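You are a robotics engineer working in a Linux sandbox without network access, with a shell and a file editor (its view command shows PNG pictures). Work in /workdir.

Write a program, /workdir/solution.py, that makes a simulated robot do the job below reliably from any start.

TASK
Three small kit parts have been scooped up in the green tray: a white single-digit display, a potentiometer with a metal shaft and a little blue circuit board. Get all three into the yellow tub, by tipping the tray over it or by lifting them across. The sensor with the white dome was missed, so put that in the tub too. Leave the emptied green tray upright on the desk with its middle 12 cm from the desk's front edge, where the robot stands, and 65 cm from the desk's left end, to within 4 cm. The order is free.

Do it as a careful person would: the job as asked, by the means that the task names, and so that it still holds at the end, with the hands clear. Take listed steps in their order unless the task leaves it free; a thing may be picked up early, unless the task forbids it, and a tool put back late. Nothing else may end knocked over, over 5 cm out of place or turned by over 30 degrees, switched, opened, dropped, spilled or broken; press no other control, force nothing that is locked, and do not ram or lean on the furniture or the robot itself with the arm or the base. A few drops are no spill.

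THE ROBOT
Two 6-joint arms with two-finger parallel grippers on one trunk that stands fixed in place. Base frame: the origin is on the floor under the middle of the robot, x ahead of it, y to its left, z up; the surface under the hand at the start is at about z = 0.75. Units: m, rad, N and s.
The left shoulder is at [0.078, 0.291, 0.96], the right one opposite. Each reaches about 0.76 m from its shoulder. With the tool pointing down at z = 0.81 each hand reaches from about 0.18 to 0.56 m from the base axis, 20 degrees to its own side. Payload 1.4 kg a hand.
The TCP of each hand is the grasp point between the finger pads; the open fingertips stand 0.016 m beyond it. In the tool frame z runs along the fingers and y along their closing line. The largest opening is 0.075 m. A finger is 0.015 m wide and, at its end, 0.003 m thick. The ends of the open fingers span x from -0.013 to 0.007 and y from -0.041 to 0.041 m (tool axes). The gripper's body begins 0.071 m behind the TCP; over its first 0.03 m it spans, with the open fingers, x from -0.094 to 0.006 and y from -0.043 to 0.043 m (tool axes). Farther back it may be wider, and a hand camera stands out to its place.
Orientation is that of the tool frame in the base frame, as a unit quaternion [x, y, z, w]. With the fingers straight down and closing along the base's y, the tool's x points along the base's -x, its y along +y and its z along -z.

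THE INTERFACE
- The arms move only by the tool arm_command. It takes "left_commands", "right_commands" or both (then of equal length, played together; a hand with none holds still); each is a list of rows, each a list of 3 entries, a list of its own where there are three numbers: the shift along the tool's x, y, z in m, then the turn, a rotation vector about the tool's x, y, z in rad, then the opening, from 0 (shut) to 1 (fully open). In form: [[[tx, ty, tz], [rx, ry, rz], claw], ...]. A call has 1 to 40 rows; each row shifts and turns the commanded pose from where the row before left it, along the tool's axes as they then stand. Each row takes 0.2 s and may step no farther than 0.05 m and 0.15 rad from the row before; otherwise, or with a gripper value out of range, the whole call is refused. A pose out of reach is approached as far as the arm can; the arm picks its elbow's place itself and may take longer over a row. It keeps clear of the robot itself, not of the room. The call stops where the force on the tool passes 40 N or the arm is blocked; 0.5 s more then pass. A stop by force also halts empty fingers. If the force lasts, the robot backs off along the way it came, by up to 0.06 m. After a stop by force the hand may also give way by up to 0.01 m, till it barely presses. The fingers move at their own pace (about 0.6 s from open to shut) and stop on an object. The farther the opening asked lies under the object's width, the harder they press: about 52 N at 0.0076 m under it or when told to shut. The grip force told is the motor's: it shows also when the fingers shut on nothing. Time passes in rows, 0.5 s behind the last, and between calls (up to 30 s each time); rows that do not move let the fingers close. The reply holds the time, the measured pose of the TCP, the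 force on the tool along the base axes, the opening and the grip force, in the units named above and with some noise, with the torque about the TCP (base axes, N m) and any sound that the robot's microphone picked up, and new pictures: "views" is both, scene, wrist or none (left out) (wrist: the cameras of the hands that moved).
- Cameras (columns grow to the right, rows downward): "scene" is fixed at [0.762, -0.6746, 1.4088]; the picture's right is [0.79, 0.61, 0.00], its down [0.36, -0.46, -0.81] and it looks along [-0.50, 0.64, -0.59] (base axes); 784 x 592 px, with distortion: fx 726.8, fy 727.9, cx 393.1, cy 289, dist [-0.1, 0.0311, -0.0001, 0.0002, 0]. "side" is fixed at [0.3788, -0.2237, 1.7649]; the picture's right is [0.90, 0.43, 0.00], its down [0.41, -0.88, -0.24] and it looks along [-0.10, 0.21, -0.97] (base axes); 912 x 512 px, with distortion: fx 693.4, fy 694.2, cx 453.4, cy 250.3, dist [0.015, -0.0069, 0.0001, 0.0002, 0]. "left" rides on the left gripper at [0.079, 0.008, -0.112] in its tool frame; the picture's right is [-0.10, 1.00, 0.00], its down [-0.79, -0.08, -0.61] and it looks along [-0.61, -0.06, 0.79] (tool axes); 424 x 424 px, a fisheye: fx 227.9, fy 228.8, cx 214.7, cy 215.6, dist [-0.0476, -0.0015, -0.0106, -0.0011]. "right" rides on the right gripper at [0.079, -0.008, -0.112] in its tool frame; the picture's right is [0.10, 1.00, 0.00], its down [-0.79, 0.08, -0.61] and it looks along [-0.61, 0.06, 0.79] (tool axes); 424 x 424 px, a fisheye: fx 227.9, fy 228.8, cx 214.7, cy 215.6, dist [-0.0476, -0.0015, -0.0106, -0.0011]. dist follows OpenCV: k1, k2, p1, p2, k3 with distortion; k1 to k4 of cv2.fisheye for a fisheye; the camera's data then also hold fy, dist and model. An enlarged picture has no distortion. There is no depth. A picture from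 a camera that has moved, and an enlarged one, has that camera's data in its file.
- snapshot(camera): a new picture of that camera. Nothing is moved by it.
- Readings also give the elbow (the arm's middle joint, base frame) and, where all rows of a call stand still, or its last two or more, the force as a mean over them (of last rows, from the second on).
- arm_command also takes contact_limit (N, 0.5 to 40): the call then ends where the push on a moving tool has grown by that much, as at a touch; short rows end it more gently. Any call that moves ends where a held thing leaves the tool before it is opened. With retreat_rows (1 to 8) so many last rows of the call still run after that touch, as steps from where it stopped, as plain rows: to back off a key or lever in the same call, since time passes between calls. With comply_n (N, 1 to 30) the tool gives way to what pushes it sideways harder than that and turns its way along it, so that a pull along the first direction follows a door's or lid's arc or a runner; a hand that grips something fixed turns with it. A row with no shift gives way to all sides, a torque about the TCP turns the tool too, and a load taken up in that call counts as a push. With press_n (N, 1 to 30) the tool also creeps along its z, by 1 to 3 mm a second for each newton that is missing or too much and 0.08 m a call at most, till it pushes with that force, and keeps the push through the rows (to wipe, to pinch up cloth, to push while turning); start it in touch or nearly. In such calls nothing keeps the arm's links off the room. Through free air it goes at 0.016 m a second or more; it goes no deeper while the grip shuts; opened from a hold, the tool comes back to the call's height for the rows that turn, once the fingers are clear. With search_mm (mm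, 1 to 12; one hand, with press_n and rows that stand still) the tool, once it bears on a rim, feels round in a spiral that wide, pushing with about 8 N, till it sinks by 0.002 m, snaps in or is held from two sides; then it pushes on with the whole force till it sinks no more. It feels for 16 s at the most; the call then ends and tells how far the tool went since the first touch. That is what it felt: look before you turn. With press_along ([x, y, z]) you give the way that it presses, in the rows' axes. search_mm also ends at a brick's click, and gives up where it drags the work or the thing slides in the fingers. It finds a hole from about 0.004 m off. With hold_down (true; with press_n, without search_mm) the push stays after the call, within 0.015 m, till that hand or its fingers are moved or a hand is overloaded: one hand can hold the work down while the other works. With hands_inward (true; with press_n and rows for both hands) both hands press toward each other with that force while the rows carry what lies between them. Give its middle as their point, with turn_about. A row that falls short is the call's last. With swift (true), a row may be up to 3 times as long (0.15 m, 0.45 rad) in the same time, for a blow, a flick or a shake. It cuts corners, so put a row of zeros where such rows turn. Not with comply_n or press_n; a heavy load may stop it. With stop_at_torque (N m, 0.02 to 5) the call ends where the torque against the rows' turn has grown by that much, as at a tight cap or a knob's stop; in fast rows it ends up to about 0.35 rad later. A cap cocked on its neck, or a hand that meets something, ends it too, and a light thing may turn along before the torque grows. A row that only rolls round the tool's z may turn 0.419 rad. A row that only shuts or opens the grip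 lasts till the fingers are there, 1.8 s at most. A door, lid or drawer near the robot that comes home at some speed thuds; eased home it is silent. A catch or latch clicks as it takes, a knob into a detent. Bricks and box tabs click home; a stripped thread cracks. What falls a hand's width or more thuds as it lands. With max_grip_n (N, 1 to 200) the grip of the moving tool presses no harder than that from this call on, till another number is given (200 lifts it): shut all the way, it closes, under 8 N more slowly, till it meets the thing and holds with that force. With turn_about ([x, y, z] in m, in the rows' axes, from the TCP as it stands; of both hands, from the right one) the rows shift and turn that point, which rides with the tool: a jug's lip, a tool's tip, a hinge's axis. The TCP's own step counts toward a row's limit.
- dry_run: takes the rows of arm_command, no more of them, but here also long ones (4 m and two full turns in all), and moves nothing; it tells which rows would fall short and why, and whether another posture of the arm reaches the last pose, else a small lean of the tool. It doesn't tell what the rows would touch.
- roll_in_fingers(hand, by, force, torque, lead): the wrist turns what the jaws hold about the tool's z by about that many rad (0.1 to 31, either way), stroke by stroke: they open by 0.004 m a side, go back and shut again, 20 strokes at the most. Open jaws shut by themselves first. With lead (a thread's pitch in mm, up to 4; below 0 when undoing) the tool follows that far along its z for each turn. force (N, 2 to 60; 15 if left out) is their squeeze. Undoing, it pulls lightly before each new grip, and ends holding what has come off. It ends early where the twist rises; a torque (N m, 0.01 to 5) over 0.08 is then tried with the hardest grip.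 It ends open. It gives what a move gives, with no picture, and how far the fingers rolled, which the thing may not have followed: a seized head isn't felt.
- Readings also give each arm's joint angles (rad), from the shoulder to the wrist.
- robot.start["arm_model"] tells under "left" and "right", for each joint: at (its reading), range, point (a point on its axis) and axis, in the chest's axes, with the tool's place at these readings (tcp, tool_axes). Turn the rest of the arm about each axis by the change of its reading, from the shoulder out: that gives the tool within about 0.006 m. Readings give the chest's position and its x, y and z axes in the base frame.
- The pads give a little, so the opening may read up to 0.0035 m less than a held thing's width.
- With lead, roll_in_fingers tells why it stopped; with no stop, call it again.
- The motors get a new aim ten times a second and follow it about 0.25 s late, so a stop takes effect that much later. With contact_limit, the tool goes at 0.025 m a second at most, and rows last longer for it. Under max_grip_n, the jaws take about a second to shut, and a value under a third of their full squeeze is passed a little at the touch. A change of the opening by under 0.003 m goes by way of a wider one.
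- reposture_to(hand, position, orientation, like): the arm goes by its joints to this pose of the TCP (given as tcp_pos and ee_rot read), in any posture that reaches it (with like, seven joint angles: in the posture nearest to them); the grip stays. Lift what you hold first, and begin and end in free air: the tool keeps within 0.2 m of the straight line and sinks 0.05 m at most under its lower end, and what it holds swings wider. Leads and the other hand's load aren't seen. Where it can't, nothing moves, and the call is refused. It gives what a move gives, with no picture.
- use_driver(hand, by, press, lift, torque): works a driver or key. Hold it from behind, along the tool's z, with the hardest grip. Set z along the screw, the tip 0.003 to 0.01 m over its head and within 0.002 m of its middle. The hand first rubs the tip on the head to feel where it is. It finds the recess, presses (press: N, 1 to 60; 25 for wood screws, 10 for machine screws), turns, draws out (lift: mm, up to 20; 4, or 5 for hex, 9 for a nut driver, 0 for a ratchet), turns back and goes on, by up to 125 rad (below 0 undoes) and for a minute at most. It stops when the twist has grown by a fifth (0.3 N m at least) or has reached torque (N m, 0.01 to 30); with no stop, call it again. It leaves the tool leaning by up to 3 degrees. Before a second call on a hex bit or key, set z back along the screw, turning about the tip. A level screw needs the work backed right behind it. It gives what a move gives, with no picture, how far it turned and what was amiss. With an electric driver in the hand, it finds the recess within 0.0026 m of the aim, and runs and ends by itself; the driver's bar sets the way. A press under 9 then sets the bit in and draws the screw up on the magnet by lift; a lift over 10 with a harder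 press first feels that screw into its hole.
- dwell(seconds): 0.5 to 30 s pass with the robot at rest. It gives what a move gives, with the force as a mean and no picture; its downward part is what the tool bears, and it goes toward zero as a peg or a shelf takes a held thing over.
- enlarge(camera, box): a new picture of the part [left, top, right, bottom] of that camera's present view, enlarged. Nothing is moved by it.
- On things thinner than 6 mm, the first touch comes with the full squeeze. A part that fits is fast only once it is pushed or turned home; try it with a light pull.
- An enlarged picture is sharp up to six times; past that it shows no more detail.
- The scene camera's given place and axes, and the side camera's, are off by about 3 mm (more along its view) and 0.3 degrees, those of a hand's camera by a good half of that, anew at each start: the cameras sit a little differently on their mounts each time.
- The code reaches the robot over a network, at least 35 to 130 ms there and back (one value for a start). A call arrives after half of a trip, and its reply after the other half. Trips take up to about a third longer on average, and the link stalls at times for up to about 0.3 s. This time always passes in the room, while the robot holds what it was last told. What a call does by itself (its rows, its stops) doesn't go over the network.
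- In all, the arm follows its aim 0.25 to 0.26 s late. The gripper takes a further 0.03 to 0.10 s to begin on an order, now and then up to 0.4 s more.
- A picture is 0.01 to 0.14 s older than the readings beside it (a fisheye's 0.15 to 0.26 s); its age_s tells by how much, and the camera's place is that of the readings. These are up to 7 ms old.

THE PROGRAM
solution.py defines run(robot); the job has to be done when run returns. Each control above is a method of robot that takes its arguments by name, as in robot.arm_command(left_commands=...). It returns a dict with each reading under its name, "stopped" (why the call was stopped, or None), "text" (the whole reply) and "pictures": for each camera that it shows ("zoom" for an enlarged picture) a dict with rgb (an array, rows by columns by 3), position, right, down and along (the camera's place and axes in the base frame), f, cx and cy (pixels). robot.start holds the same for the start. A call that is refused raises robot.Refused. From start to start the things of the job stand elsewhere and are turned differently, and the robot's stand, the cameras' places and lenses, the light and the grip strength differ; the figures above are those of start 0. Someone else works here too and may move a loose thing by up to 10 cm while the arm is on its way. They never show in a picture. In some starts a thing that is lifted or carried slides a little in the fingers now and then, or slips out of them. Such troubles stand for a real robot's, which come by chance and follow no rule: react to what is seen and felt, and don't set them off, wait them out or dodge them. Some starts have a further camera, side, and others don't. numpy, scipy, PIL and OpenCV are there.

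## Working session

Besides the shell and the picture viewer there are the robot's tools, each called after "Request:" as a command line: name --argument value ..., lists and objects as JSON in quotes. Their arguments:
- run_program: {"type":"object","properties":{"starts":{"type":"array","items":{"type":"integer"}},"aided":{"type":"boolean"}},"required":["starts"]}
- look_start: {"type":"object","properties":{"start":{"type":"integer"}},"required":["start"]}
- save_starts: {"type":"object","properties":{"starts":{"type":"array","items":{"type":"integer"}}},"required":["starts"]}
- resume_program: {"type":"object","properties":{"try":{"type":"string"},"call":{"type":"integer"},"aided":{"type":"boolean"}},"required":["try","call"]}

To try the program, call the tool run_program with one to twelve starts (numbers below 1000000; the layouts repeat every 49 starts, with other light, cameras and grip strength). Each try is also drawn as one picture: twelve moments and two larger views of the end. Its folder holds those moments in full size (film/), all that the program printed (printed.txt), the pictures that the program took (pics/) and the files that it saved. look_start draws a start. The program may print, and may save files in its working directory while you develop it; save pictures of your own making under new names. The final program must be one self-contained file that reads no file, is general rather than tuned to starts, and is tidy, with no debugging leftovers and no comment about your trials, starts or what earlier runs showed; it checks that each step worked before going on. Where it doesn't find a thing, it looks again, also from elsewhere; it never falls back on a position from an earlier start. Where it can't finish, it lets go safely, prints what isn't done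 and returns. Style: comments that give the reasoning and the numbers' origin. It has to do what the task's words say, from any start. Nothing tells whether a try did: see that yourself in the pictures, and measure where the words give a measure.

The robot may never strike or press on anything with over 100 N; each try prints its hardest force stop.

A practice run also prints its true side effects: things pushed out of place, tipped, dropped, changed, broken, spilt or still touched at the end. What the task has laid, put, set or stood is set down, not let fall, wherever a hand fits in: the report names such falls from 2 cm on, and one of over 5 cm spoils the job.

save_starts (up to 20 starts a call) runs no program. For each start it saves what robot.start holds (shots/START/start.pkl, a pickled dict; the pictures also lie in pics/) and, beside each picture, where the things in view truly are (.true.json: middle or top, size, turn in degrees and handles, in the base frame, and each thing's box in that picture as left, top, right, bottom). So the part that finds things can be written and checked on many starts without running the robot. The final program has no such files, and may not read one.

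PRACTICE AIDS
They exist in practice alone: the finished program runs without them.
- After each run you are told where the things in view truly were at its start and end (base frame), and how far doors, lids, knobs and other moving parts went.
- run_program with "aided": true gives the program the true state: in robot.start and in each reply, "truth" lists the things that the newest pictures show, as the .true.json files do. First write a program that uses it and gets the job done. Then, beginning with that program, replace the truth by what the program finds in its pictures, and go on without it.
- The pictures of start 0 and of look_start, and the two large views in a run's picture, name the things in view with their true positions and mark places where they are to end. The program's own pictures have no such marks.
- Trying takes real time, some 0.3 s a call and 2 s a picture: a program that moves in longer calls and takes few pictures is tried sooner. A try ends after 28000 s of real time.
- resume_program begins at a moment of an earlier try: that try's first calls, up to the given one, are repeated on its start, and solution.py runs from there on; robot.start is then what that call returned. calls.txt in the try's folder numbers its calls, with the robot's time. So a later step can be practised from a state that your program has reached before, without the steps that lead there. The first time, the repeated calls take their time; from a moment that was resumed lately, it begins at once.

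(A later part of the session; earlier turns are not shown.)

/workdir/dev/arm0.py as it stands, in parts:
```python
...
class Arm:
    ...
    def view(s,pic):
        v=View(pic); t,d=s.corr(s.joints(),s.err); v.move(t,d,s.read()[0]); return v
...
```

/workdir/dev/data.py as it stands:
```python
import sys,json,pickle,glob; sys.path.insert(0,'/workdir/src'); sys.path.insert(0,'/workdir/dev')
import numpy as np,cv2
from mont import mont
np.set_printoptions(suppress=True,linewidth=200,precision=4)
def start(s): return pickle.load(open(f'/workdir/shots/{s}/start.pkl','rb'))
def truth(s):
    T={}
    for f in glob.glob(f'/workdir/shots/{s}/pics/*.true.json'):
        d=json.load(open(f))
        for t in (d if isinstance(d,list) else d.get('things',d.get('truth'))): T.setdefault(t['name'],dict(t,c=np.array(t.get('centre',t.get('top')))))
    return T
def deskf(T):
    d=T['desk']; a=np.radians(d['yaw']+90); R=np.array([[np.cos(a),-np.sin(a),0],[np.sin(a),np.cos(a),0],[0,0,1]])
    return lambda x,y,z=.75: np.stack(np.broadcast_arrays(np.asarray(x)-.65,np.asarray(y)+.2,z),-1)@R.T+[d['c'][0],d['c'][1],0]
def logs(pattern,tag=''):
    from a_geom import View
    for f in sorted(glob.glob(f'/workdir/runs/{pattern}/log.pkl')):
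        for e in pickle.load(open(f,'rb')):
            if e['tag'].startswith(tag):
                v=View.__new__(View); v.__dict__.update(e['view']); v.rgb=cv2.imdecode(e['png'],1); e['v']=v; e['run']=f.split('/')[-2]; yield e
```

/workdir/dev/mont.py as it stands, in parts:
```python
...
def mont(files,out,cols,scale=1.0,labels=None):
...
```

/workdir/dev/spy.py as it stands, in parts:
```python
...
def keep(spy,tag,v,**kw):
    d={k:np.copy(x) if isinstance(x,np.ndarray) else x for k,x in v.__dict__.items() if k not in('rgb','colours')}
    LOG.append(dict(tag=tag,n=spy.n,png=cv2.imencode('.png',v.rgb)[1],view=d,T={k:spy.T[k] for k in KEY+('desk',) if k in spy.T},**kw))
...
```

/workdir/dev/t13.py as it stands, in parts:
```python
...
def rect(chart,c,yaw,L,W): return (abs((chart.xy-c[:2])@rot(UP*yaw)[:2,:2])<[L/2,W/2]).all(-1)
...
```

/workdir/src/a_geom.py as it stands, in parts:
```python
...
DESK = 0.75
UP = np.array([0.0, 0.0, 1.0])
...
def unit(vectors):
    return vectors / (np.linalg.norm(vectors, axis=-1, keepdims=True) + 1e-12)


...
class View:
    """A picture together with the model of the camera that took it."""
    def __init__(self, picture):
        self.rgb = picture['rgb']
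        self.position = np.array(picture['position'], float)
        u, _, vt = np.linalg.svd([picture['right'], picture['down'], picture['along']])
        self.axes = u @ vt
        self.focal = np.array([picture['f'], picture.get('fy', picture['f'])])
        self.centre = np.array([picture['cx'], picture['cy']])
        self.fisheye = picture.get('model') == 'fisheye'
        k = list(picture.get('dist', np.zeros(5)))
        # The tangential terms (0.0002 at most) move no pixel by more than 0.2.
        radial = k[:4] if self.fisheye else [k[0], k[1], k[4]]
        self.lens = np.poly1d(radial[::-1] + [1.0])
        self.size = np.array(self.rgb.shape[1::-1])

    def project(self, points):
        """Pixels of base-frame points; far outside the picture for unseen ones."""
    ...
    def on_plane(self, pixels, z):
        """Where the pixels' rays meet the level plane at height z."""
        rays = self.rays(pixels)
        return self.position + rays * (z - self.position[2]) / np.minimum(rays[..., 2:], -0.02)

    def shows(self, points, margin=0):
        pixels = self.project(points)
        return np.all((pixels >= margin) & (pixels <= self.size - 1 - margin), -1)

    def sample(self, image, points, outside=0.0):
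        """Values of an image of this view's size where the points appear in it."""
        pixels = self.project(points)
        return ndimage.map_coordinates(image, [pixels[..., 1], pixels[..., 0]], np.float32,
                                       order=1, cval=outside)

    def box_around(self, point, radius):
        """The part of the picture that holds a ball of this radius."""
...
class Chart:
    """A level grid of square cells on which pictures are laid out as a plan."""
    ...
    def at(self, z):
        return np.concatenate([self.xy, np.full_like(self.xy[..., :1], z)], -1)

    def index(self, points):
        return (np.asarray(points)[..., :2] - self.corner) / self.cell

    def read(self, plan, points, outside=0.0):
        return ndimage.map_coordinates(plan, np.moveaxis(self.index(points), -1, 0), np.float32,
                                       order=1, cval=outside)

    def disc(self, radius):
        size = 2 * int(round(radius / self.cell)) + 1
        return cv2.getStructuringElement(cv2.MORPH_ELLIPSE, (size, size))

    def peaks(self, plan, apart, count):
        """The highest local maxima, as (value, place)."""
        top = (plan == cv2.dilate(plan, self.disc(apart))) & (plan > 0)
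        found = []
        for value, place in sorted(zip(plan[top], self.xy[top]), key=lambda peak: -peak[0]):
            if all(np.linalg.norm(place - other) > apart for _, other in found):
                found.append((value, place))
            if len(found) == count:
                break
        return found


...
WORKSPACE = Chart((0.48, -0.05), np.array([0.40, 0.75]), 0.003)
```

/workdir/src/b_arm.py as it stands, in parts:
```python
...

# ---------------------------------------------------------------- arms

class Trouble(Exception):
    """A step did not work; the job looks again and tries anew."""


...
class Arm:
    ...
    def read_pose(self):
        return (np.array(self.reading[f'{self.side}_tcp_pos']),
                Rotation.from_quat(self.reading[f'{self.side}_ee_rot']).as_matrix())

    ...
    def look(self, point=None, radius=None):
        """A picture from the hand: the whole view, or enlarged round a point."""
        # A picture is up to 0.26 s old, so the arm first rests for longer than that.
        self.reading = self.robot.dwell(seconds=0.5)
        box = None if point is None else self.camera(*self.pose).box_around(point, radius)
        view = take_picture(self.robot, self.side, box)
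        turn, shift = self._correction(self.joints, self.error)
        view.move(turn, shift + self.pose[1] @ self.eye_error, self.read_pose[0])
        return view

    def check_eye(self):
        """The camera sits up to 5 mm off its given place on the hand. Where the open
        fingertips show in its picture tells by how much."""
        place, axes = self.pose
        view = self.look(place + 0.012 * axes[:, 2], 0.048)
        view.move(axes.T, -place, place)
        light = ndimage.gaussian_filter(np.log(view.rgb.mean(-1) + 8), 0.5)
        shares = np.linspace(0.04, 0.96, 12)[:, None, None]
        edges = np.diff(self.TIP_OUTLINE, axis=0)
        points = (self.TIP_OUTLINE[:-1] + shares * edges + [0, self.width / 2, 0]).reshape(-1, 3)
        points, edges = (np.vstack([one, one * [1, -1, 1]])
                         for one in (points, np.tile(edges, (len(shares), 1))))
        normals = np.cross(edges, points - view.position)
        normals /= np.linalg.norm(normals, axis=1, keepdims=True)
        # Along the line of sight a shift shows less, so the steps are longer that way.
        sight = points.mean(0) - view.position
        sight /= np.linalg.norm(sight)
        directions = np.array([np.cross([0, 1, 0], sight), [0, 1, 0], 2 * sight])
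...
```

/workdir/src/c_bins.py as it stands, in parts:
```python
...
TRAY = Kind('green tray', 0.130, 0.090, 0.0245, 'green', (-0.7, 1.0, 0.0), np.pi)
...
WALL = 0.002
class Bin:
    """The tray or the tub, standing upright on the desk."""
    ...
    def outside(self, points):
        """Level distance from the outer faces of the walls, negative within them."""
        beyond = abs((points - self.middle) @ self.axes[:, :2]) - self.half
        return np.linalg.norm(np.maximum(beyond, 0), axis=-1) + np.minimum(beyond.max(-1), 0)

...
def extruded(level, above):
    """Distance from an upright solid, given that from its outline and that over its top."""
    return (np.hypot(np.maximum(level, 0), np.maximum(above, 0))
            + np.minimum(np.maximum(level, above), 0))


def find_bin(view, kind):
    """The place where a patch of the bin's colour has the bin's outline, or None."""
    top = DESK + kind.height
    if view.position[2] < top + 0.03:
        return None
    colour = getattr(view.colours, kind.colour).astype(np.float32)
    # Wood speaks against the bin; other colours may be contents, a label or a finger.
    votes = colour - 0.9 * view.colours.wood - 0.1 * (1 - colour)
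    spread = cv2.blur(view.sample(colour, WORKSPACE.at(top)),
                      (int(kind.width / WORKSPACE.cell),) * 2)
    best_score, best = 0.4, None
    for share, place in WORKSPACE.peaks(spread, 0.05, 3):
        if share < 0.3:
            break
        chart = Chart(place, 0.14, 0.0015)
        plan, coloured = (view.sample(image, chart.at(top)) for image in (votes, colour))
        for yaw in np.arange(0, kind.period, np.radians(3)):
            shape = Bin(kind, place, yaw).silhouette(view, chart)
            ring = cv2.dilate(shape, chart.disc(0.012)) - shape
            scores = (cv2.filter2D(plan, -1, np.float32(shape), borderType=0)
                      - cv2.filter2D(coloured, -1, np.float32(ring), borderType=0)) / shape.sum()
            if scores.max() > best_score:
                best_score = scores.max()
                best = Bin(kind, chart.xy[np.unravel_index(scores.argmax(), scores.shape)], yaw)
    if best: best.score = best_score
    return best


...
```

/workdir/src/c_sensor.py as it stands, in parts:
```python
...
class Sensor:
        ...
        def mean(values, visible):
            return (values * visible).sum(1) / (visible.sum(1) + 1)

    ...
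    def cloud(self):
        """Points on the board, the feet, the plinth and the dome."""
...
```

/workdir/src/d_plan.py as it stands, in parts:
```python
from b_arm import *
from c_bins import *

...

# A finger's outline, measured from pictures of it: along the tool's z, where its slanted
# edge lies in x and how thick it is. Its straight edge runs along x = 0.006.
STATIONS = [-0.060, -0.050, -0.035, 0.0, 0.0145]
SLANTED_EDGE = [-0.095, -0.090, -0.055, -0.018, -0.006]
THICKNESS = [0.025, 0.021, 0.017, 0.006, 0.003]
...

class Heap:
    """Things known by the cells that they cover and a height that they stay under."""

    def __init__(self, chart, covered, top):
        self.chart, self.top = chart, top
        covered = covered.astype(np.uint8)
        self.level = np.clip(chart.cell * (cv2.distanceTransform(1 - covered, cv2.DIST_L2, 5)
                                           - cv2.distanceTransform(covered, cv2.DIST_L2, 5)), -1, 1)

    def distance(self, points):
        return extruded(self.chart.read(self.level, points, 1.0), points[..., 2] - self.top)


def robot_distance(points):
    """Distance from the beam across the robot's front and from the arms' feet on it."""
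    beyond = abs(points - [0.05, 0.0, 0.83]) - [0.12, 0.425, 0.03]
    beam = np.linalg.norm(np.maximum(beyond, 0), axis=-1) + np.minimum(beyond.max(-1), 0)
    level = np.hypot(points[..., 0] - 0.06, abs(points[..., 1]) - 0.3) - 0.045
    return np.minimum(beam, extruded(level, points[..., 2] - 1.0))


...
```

```bash
cd /workdir; python - <<'E'
s=open('src/d_plan.py').read()
a=s.index('class Heap'); b=s.index('def robot_distance')
heap=s[a:b]; s=s[:a]+s[b:]
# hand outline moves to the arm's module
a=s.index("# A finger's outline"); b=s.index('PAD = ')
outline=s[a:b]; s=s[:a]+s[b:]
s=s.replace("from c_bins import *","from c_desk import *\nfrom c_sensor import *")
open('src/d_plan.py','w').write(s)
t=open('src/b_arm.py').read()
t=t.replace('''class Trouble(Exception):''',outline+'''

class Trouble(Exception):''').replace("# ---------------------------------------------------------------- arms\n\n# A","# ---------------------------------------------------------------- arms\n\n# A")
t=t.replace('''self.read_pose[0])
        return view
''','''self.read_pose[0])
        view.hand = self._shadow(view)
        return view

    def _shadow(self, view):
        """The pixels in which the hand itself shows, with 2 mm to spare."""
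        place, axes = self.pose
        rays = view.rays(np.moveaxis(np.indices(view.size[::-1] // 2)[::-1], 0, -1) * 2) @ axes
        eye = (view.position - place) @ axes
        hand = rays[..., 2] < 0.05
        for z in np.linspace(-0.1, 0.016, 40):
            x, y, _ = np.moveaxis(eye + rays * (z - eye[2]) / np.maximum(rays[..., 2:], 0.05), -1, 0)
            if z < STATIONS[0]:
                hand |= (x < 0.016) & (abs(y) < 0.055)
            else:
                hand |= ((x < 0.008) & (x > np.interp(z, STATIONS, SLANTED_EDGE) - 0.002)
                         & (abs(y) > self.width / 2 - 0.002)
                         & (abs(y) < self.width / 2 + np.interp(z, STATIONS, THICKNESS) + 0.002))
        return cv2.resize(np.float32(hand), view.size)
''')
open('src/b_arm.py','w').write(t)
g=open('src/a_geom.py').read()
g=g.replace('''        self.size = np.array(self.rgb.shape[1::-1])
''','''        self.size = np.array(self.rgb.shape[1::-1])
        self.hand = np.zeros(self.rgb.shape[:2], np.float32)
''')
g=g.replace('''    def shows(self, points, margin=0):
        pixels = self.project(points)
        return np.all((pixels >= margin) & (pixels <= self.size - 1 - margin), -1)
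''','''    def shows(self, points):
        """Whether points are in the picture and not behind the camera's own hand."""
        return self.sample(self.hand, points, outside=1.0) < 0.1
''')
g=g.replace('''    def peaks(''','''    def grow(self, mask, radius):
        """A mask widened by `radius`, or narrowed if that is negative."""
        change = cv2.dilate if radius > 0 else cv2.erode
        return change(mask.astype(np.uint8), self.disc(abs(radius))) > 0

    def depth(self, mask):
        """How far each cell lies within the mask."""
        return self.cell * cv2.distanceTransform(mask.astype(np.uint8), cv2.DIST_L2, 5)

    def peaks(''')
open('src/a_geom.py','w').write(g)
c=open('src/c_bins.py').read()
c=c.replace("    if best: best.score = best_score\n","").replace("0.0245,","0.0242,")
open('src/c_bins.py','w').write(c)
d=open('dev/data.py').read()
d=d.replace("e['v']=v;","v.hand=cv2.imdecode(e['hand'],0).astype(np.float32) if 'hand' in e else np.zeros(v.rgb.shape[:2],np.float32); e['v']=v;")
open('dev/data.py','w').write(d)
d=open('dev/spy.py').read()
d=d.replace("('rgb','colours')","('rgb','colours','hand')").replace("view=d,","view=d,hand=cv2.imencode('.png',np.uint8(v.hand>.1))[1],")
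open('dev/spy.py','w').write(d)
E
cat > src/c_desk.py <<'E'
from c_bins import *


# ---------------------------------------------------------------- the desk and what lies on it

class Heap:
    """Things known by the cells that they cover and a height that they stay under."""

    def __init__(self, chart, covered, top):
        self.chart, self.top = chart, top
        self.level = np.clip(chart.depth(~covered) - chart.depth(covered), -1, 1)

    def distance(self, points):
        return extruded(self.chart.read(self.level, points, 1.0), points[..., 2] - self.top)


class Part(Heap):
    """A small loose thing, known by its outline. None is higher than 17 mm."""

    def __init__(self, chart, covered, floor):
        super().__init__(chart, covered, floor + 0.017)
        self.floor, self.area = floor, covered.sum() * chart.cell ** 2
        self.middle = chart.at(floor + 0.006)[covered].mean(0)
        edge = covered & ~chart.grow(covered, -chart.cell)
        # The outline is drawn in toward the middle's side of the cells, where its mass is.
        self.cloud = np.vstack([chart.at(floor + z)[edge] for z in (0.004, 0.008, 0.012)])


def find_parts(view, chart, floor, region):
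    """Small things that stand out from the plain surface that fills most of a region."""
    points = chart.at(floor + 0.006)
    region = region & view.shows(points)
    if region.sum() < 100:
        return []
    colours = view.colours
    plans = [view.sample(image, points) for image in (colours.red, colours.blue, colours.shade)]
    usual = [np.median(plan[region]) for plan in plans]
    red, blue, shade = (plan - middle for plan, middle in zip(plans, usual))
    tint = unit(np.array(usual[:2]))
    # Shade makes a surface darker and its tint deeper, so that is no sign of a thing. A
    # paler tint, another tint or more light are; the limits lie just past what stains show.
    odd = region & ((red * tint[0] + blue * tint[1] < -0.18)
                    | (abs(red * tint[1] - blue * tint[0]) > 0.32) | (shade > 0.33))
    odd = ndimage.binary_fill_holes(chart.grow(chart.grow(odd, 0.002), -0.002))
    # Things that touch are told apart by their thick middles; pins and shafts are thin.
    groups = ndimage.label(odd)[0]
    depth = cv2.GaussianBlur(chart.depth(odd), (0, 0), 1.0)
    cores = [core for core in chart.peaks(depth, 0.018, 8) if core[0] > 0.0025]
    if not cores:
        return []
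    remoteness = [np.where(groups == groups[tuple(np.int32(chart.index(place).round()))],
                           np.linalg.norm(chart.xy - place, axis=-1) - radius, 1.0)
                  for radius, place in cores]
    nearest, claimed = np.argmin(remoteness, 0), np.min(remoteness, 0) < 0.02
    return [Part(chart, claimed & (nearest == index), floor) for index in range(len(cores))]


def parts_in_tray(view, tray):
    chart, floor = Chart(tray.middle, 0.09, 0.001), DESK + WALL
    points = chart.at(floor + 0.006)
    mouth = view.on_plane(view.project(points), tray.middle[2])
    return find_parts(view, chart, floor,
                      np.maximum(tray.outside(points), tray.outside(mouth) + 0.001) < -WALL)


class Ground:
    """Where pictures have shown bare desk, and where the one high thing near the work, a
    whitish kit box. All else is taken for the mat and the flat packs that lie on it."""

    PACKS, BOX = DESK + 0.019, DESK + 0.039

    def __init__(self):
        self.bare = np.zeros(WORKSPACE.xy.shape[:2], bool)
        self.box = self.bare.copy()

    def add(self, view):
        colours, grow = view.colours, WORKSPACE.grow
        wood = np.float32(colours.wood | colours.green | colours.yellow)
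        bare = (view.sample(wood, WORKSPACE.at(DESK)) > 0.5) & view.shows(WORKSPACE.at(DESK))
        self.bare |= grow(grow(bare, -0.015), 0.015)
        # What is white both at the box's foot and at its rim is the box, not its shadow.
        white = np.float32(colours.grey & (colours.light > 100))
        box = True
        for z in (DESK, self.BOX):
            plan = grow(grow(view.sample(white, WORKSPACE.at(z)) > 0.5, 0.009), -0.009)
            box = box & ndimage.binary_fill_holes(plan)
        self.box |= box & grow(grow(box, -0.03), 0.042)

    def heaps(self, free):
        """The obstacles, but for the cells known to be free."""
        grow = WORKSPACE.grow
        covered = grow(grow(~self.bare & ~free, -0.009), 0.009)
        return [Heap(WORKSPACE, covered, self.PACKS),
                Heap(WORKSPACE, grow(self.box & ~self.bare, 0.003) & ~free, self.BOX)]
E
cat > dev/t28.py <<'E'
from t13 import *
import warnings; warnings.simplefilter('ignore')
def showparts(v,B,P):
    im=v.rgb[...,::-1].copy()
    for p,c in zip(P,[(0,0,255),(255,0,0),(0,255,255),(255,0,255),(255,255,0)]*2):
        for q in v.project(p.cloud[len(p.cloud)//3:2*len(p.cloud)//3]-UP*.002): cv2.circle(im,tuple(q.round().astype(int).tolist()),0,c,-1)
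    b=v.box_around(B.middle,.07); return cv2.resize(im[b[1]:b[3],b[0]:b[2]],(300,300))
if __name__=='__main__':
  ims=[];lab=[]
  for e in logs(sys.argv[1],'inspect green'):
    v=e['v']; B=Bin(TRAY,*e['bin']); P=parts_in_tray(v,B); ims.append(showparts(v,B,P)); lab.append(' '.join('%d'%(p.area*1e6) for p in P))
  mont(ims[:20],'../pics/m.png',5,1,lab)
  ims=[]
  for s in(0,8,12,14,21,26,33,41):
    T=truth(s); f=deskf(T); G=Ground(); v=View(start(s)['pictures']['scene']); G.add(v); H=G.heaps(np.zeros_like(G.bare))
    x,y=np.meshgrid(np.arange(.15,.8,.002),np.arange(.35,-.35,-.002)); P=f(x,y,.76); w=View(start(s)['pictures']['side'])
    im=np.dstack([w.sample(np.float32(w.rgb[...,k]),P) for k in(2,1,0)]).astype(np.uint8)
    for h,c in zip(H,[(0,255,0),(0,0,255)]): im[abs(WORKSPACE.read(h.level,P,1))<.0025]=c
    ims.append(im)
  mont(ims,'../pics/m2.png',4,1)
E
cd dev; python t28.py '010_*'
```

```text
(no output)
```

View /workdir/pics/m.png

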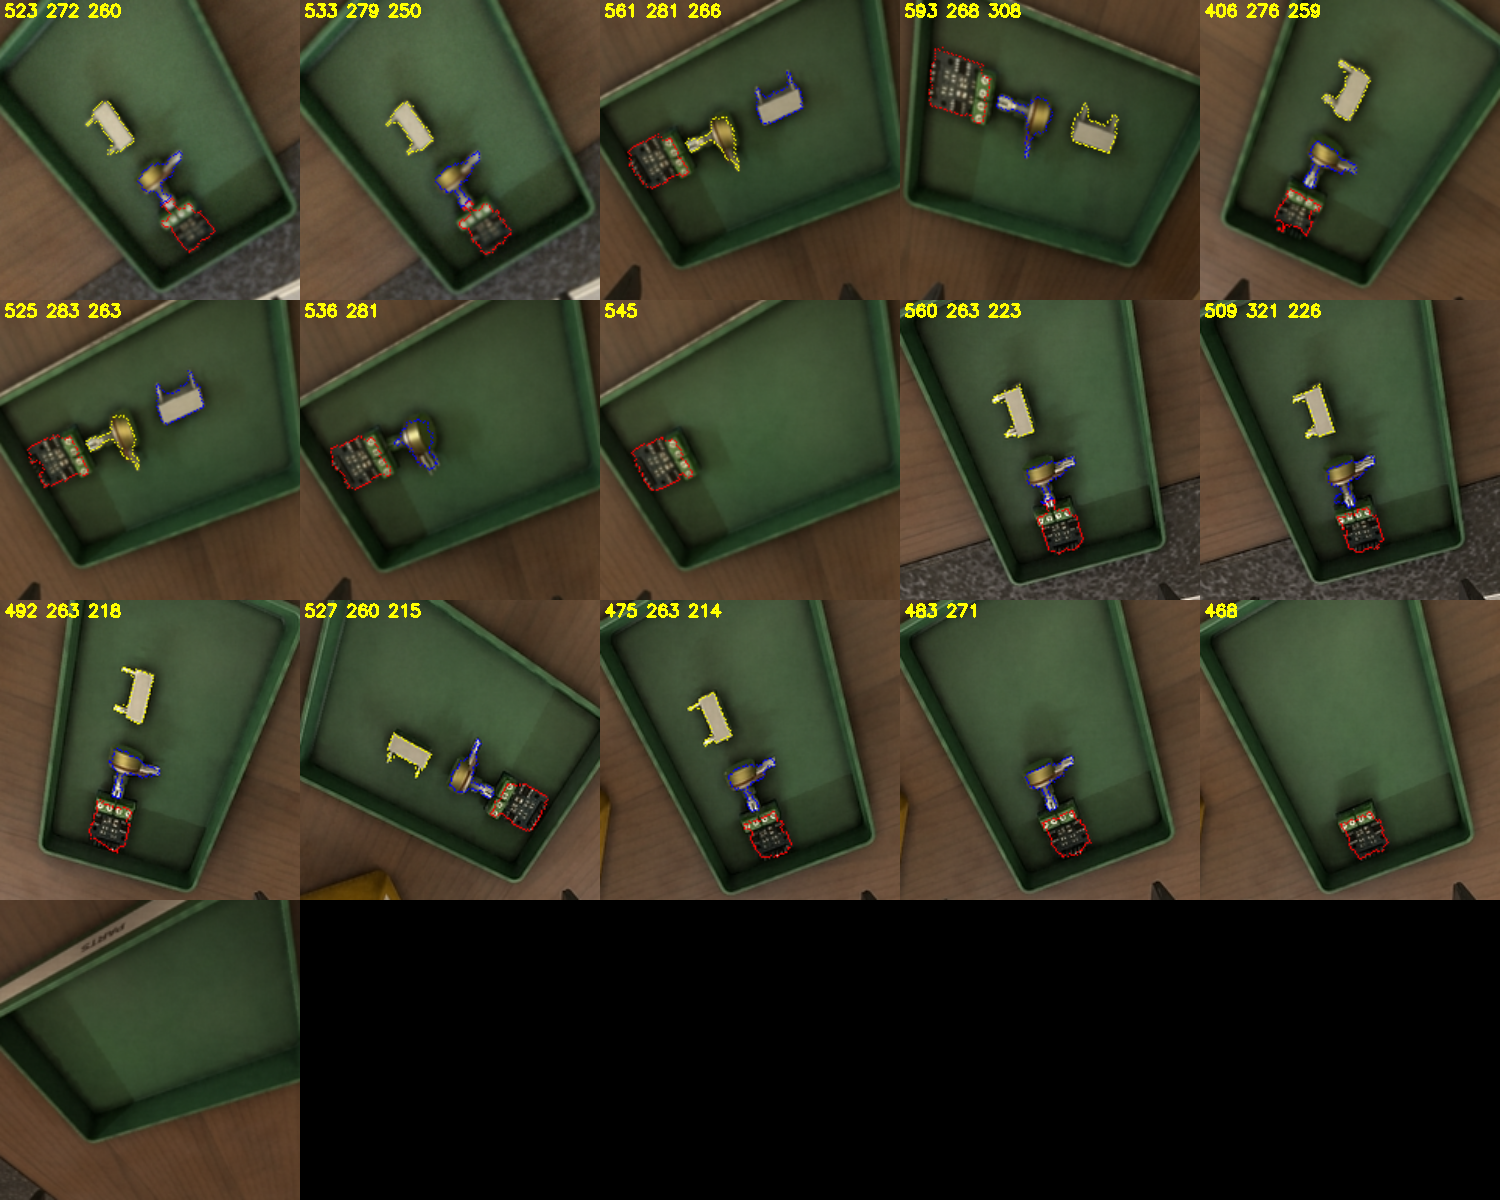

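View /workdir/pics/m2.png

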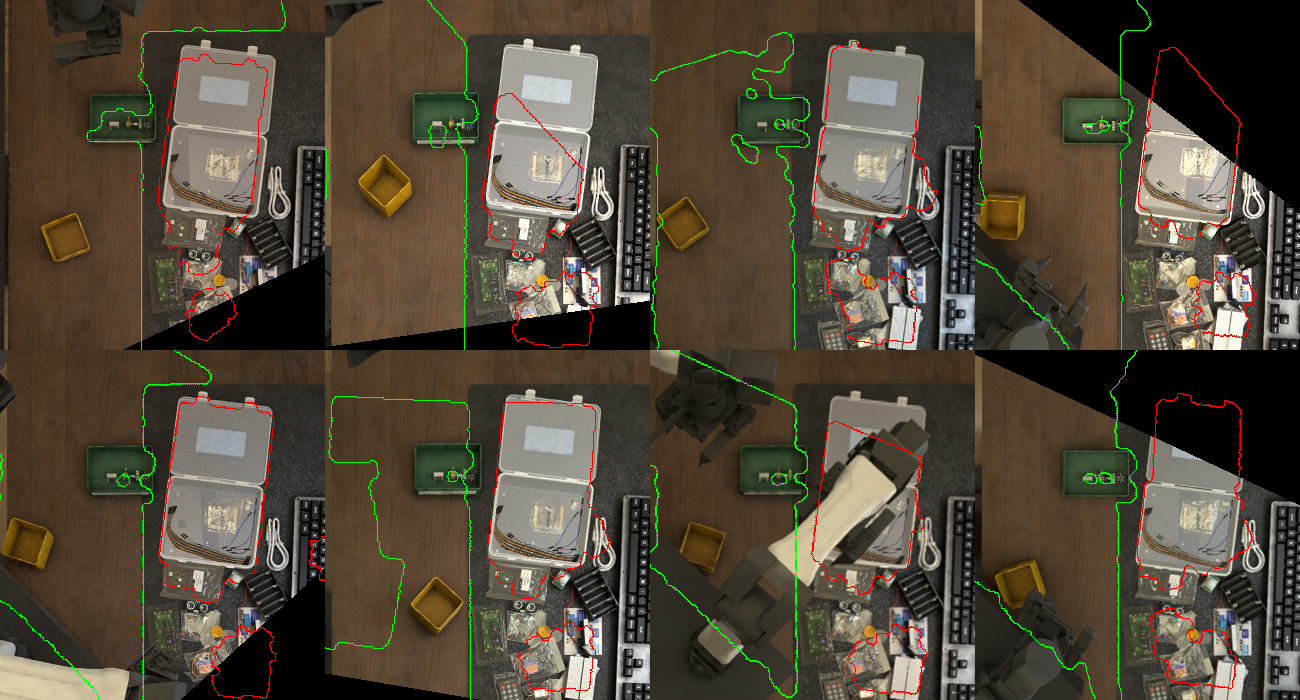

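```bash
cd /workdir; python - <<'E'
s=open('src/c_desk.py').read()
a=s.index("        white = np.float32(colours.grey"); b=s.index("    def heaps")
s=s[:a]+'''        white = np.float32(ndimage.binary_fill_holes(colours.grey & (colours.light > 105)))
        box = np.all([view.sample(white, WORKSPACE.at(z)) > 0.5 for z in (DESK, self.BOX)], 0)
        self.box |= box & grow(grow(box, -0.03), 0.036)

'''+s[b:]
s=s.replace("        # The outline is drawn in toward the middle's side of the cells, where its mass is.\n","")
open('src/c_desk.py','w').write(s)
E
cd dev; sed -i 's/for s in(0,8,12,14,21,26,33,41)/for s in(0,8,12,14,21,26,23,25,11,1,45,47)/' t28.py; python t28.py '010_start0'
```

```text
(no output)
```

View /workdir/pics/m2.png

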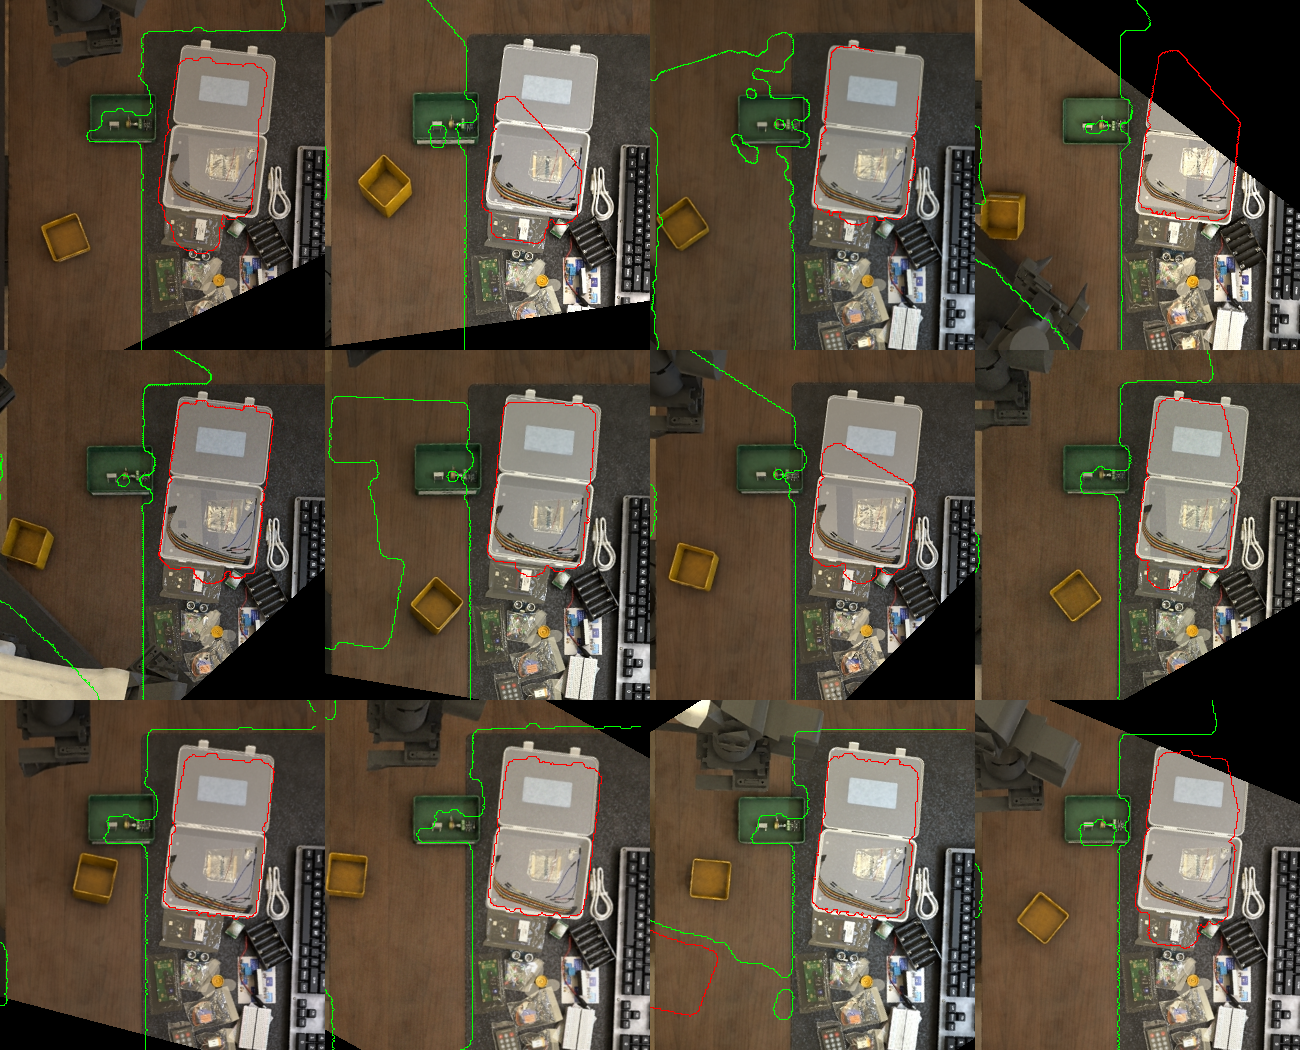

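```bash
cd /workdir/dev; cat > t29.py <<'E'
from t13 import *
import warnings; warnings.simplefilter('ignore')
grow=WORKSPACE.grow; R={}
for s in range(0,60):
  T=truth(s); f=deskf(T); y0=np.radians(T['desk']['yaw']+90); true=rect(WORKSPACE,f(.572,.001),y0+np.radians(-7),.18,.15); near=np.linalg.norm(WORKSPACE.at(.75)-f(.6,-.1),axis=-1)<.07
  for cam in('scene','side'):
    v=View(start(s)['pictures'][cam]); C=v.colours
    if cam=='side' and T['desk']['yaw']<-100: continue
    top=np.percentile(C.light[C.grey],99); wood=np.median(C.light[C.wood])
    for k,thr in (('105',105),('125',125),('145',145),('t.55',.55*top),('t.65',.65*top),('w1.3',1.3*wood),('w1.5',1.5*wood)):
        white=np.float32(ndimage.binary_fill_holes(C.grey&(C.light>thr)))
        box=np.all([v.sample(white,WORKSPACE.at(z))>.5 for z in(.75,.789)],0); box&=grow(grow(box,-.03),.036); box=grow(box,.003)
        R.setdefault((cam,k),[]).append(((true&near&~box).sum()/(true&near).sum(),(box&near&~grow(true,.012)).sum()*9))
for k,x in R.items(): x=np.array(x); print(k,'miss',np.percentile(x[:,0],[50,90,100]).round(2),'extra',np.percentile(x[:,1],[50,75,90,100]).round())
E
python t29.py
```

```text
('scene', '105') miss [0.   0.05 0.92] extra [ 598. 2374. 3362. 4023.]
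('scene', '125') miss [0.01 0.11 0.93] extra [  58.  317.  671. 3456.]
('scene', '145') miss [0.02 0.56 1.  ] extra [  0. 144. 353. 882.]
('scene', 't.55') miss [0.01 0.11 0.8 ] extra [  45.  279.  578. 2547.]
('scene', 't.65') miss [0.02 0.59 1.  ] extra [  0. 119. 369. 684.]
('scene', 'w1.3') miss [0.01 0.05 0.91] extra [ 243.  662. 1194. 2619.]
('scene', 'w1.5') miss [0.01 0.13 0.93] extra [ 32. 230. 446. 729.]
('side', '105') miss [0.   0.01 0.01] extra [1305. 3395. 3853. 4266.]
('side', '125') miss [0.   0.01 0.55] extra [   0.   74.  496. 4086.]
('side', '145') miss [0.   0.01 0.88] extra [  0.   0.  26. 945.]
('side', 't.55') miss [0.   0.01 0.54] extra [   0.    9.   71. 1377.]
('side', 't.65') miss [0.   0.01 0.88] extra [  0.   0.   0. 198.]
('side', 'w1.3') miss [0.   0.01 0.02] extra [   4.   72.  562. 3168.]
('side', 'w1.5') miss [0.   0.01 0.79] extra [  0.   0.   9. 270.]
```

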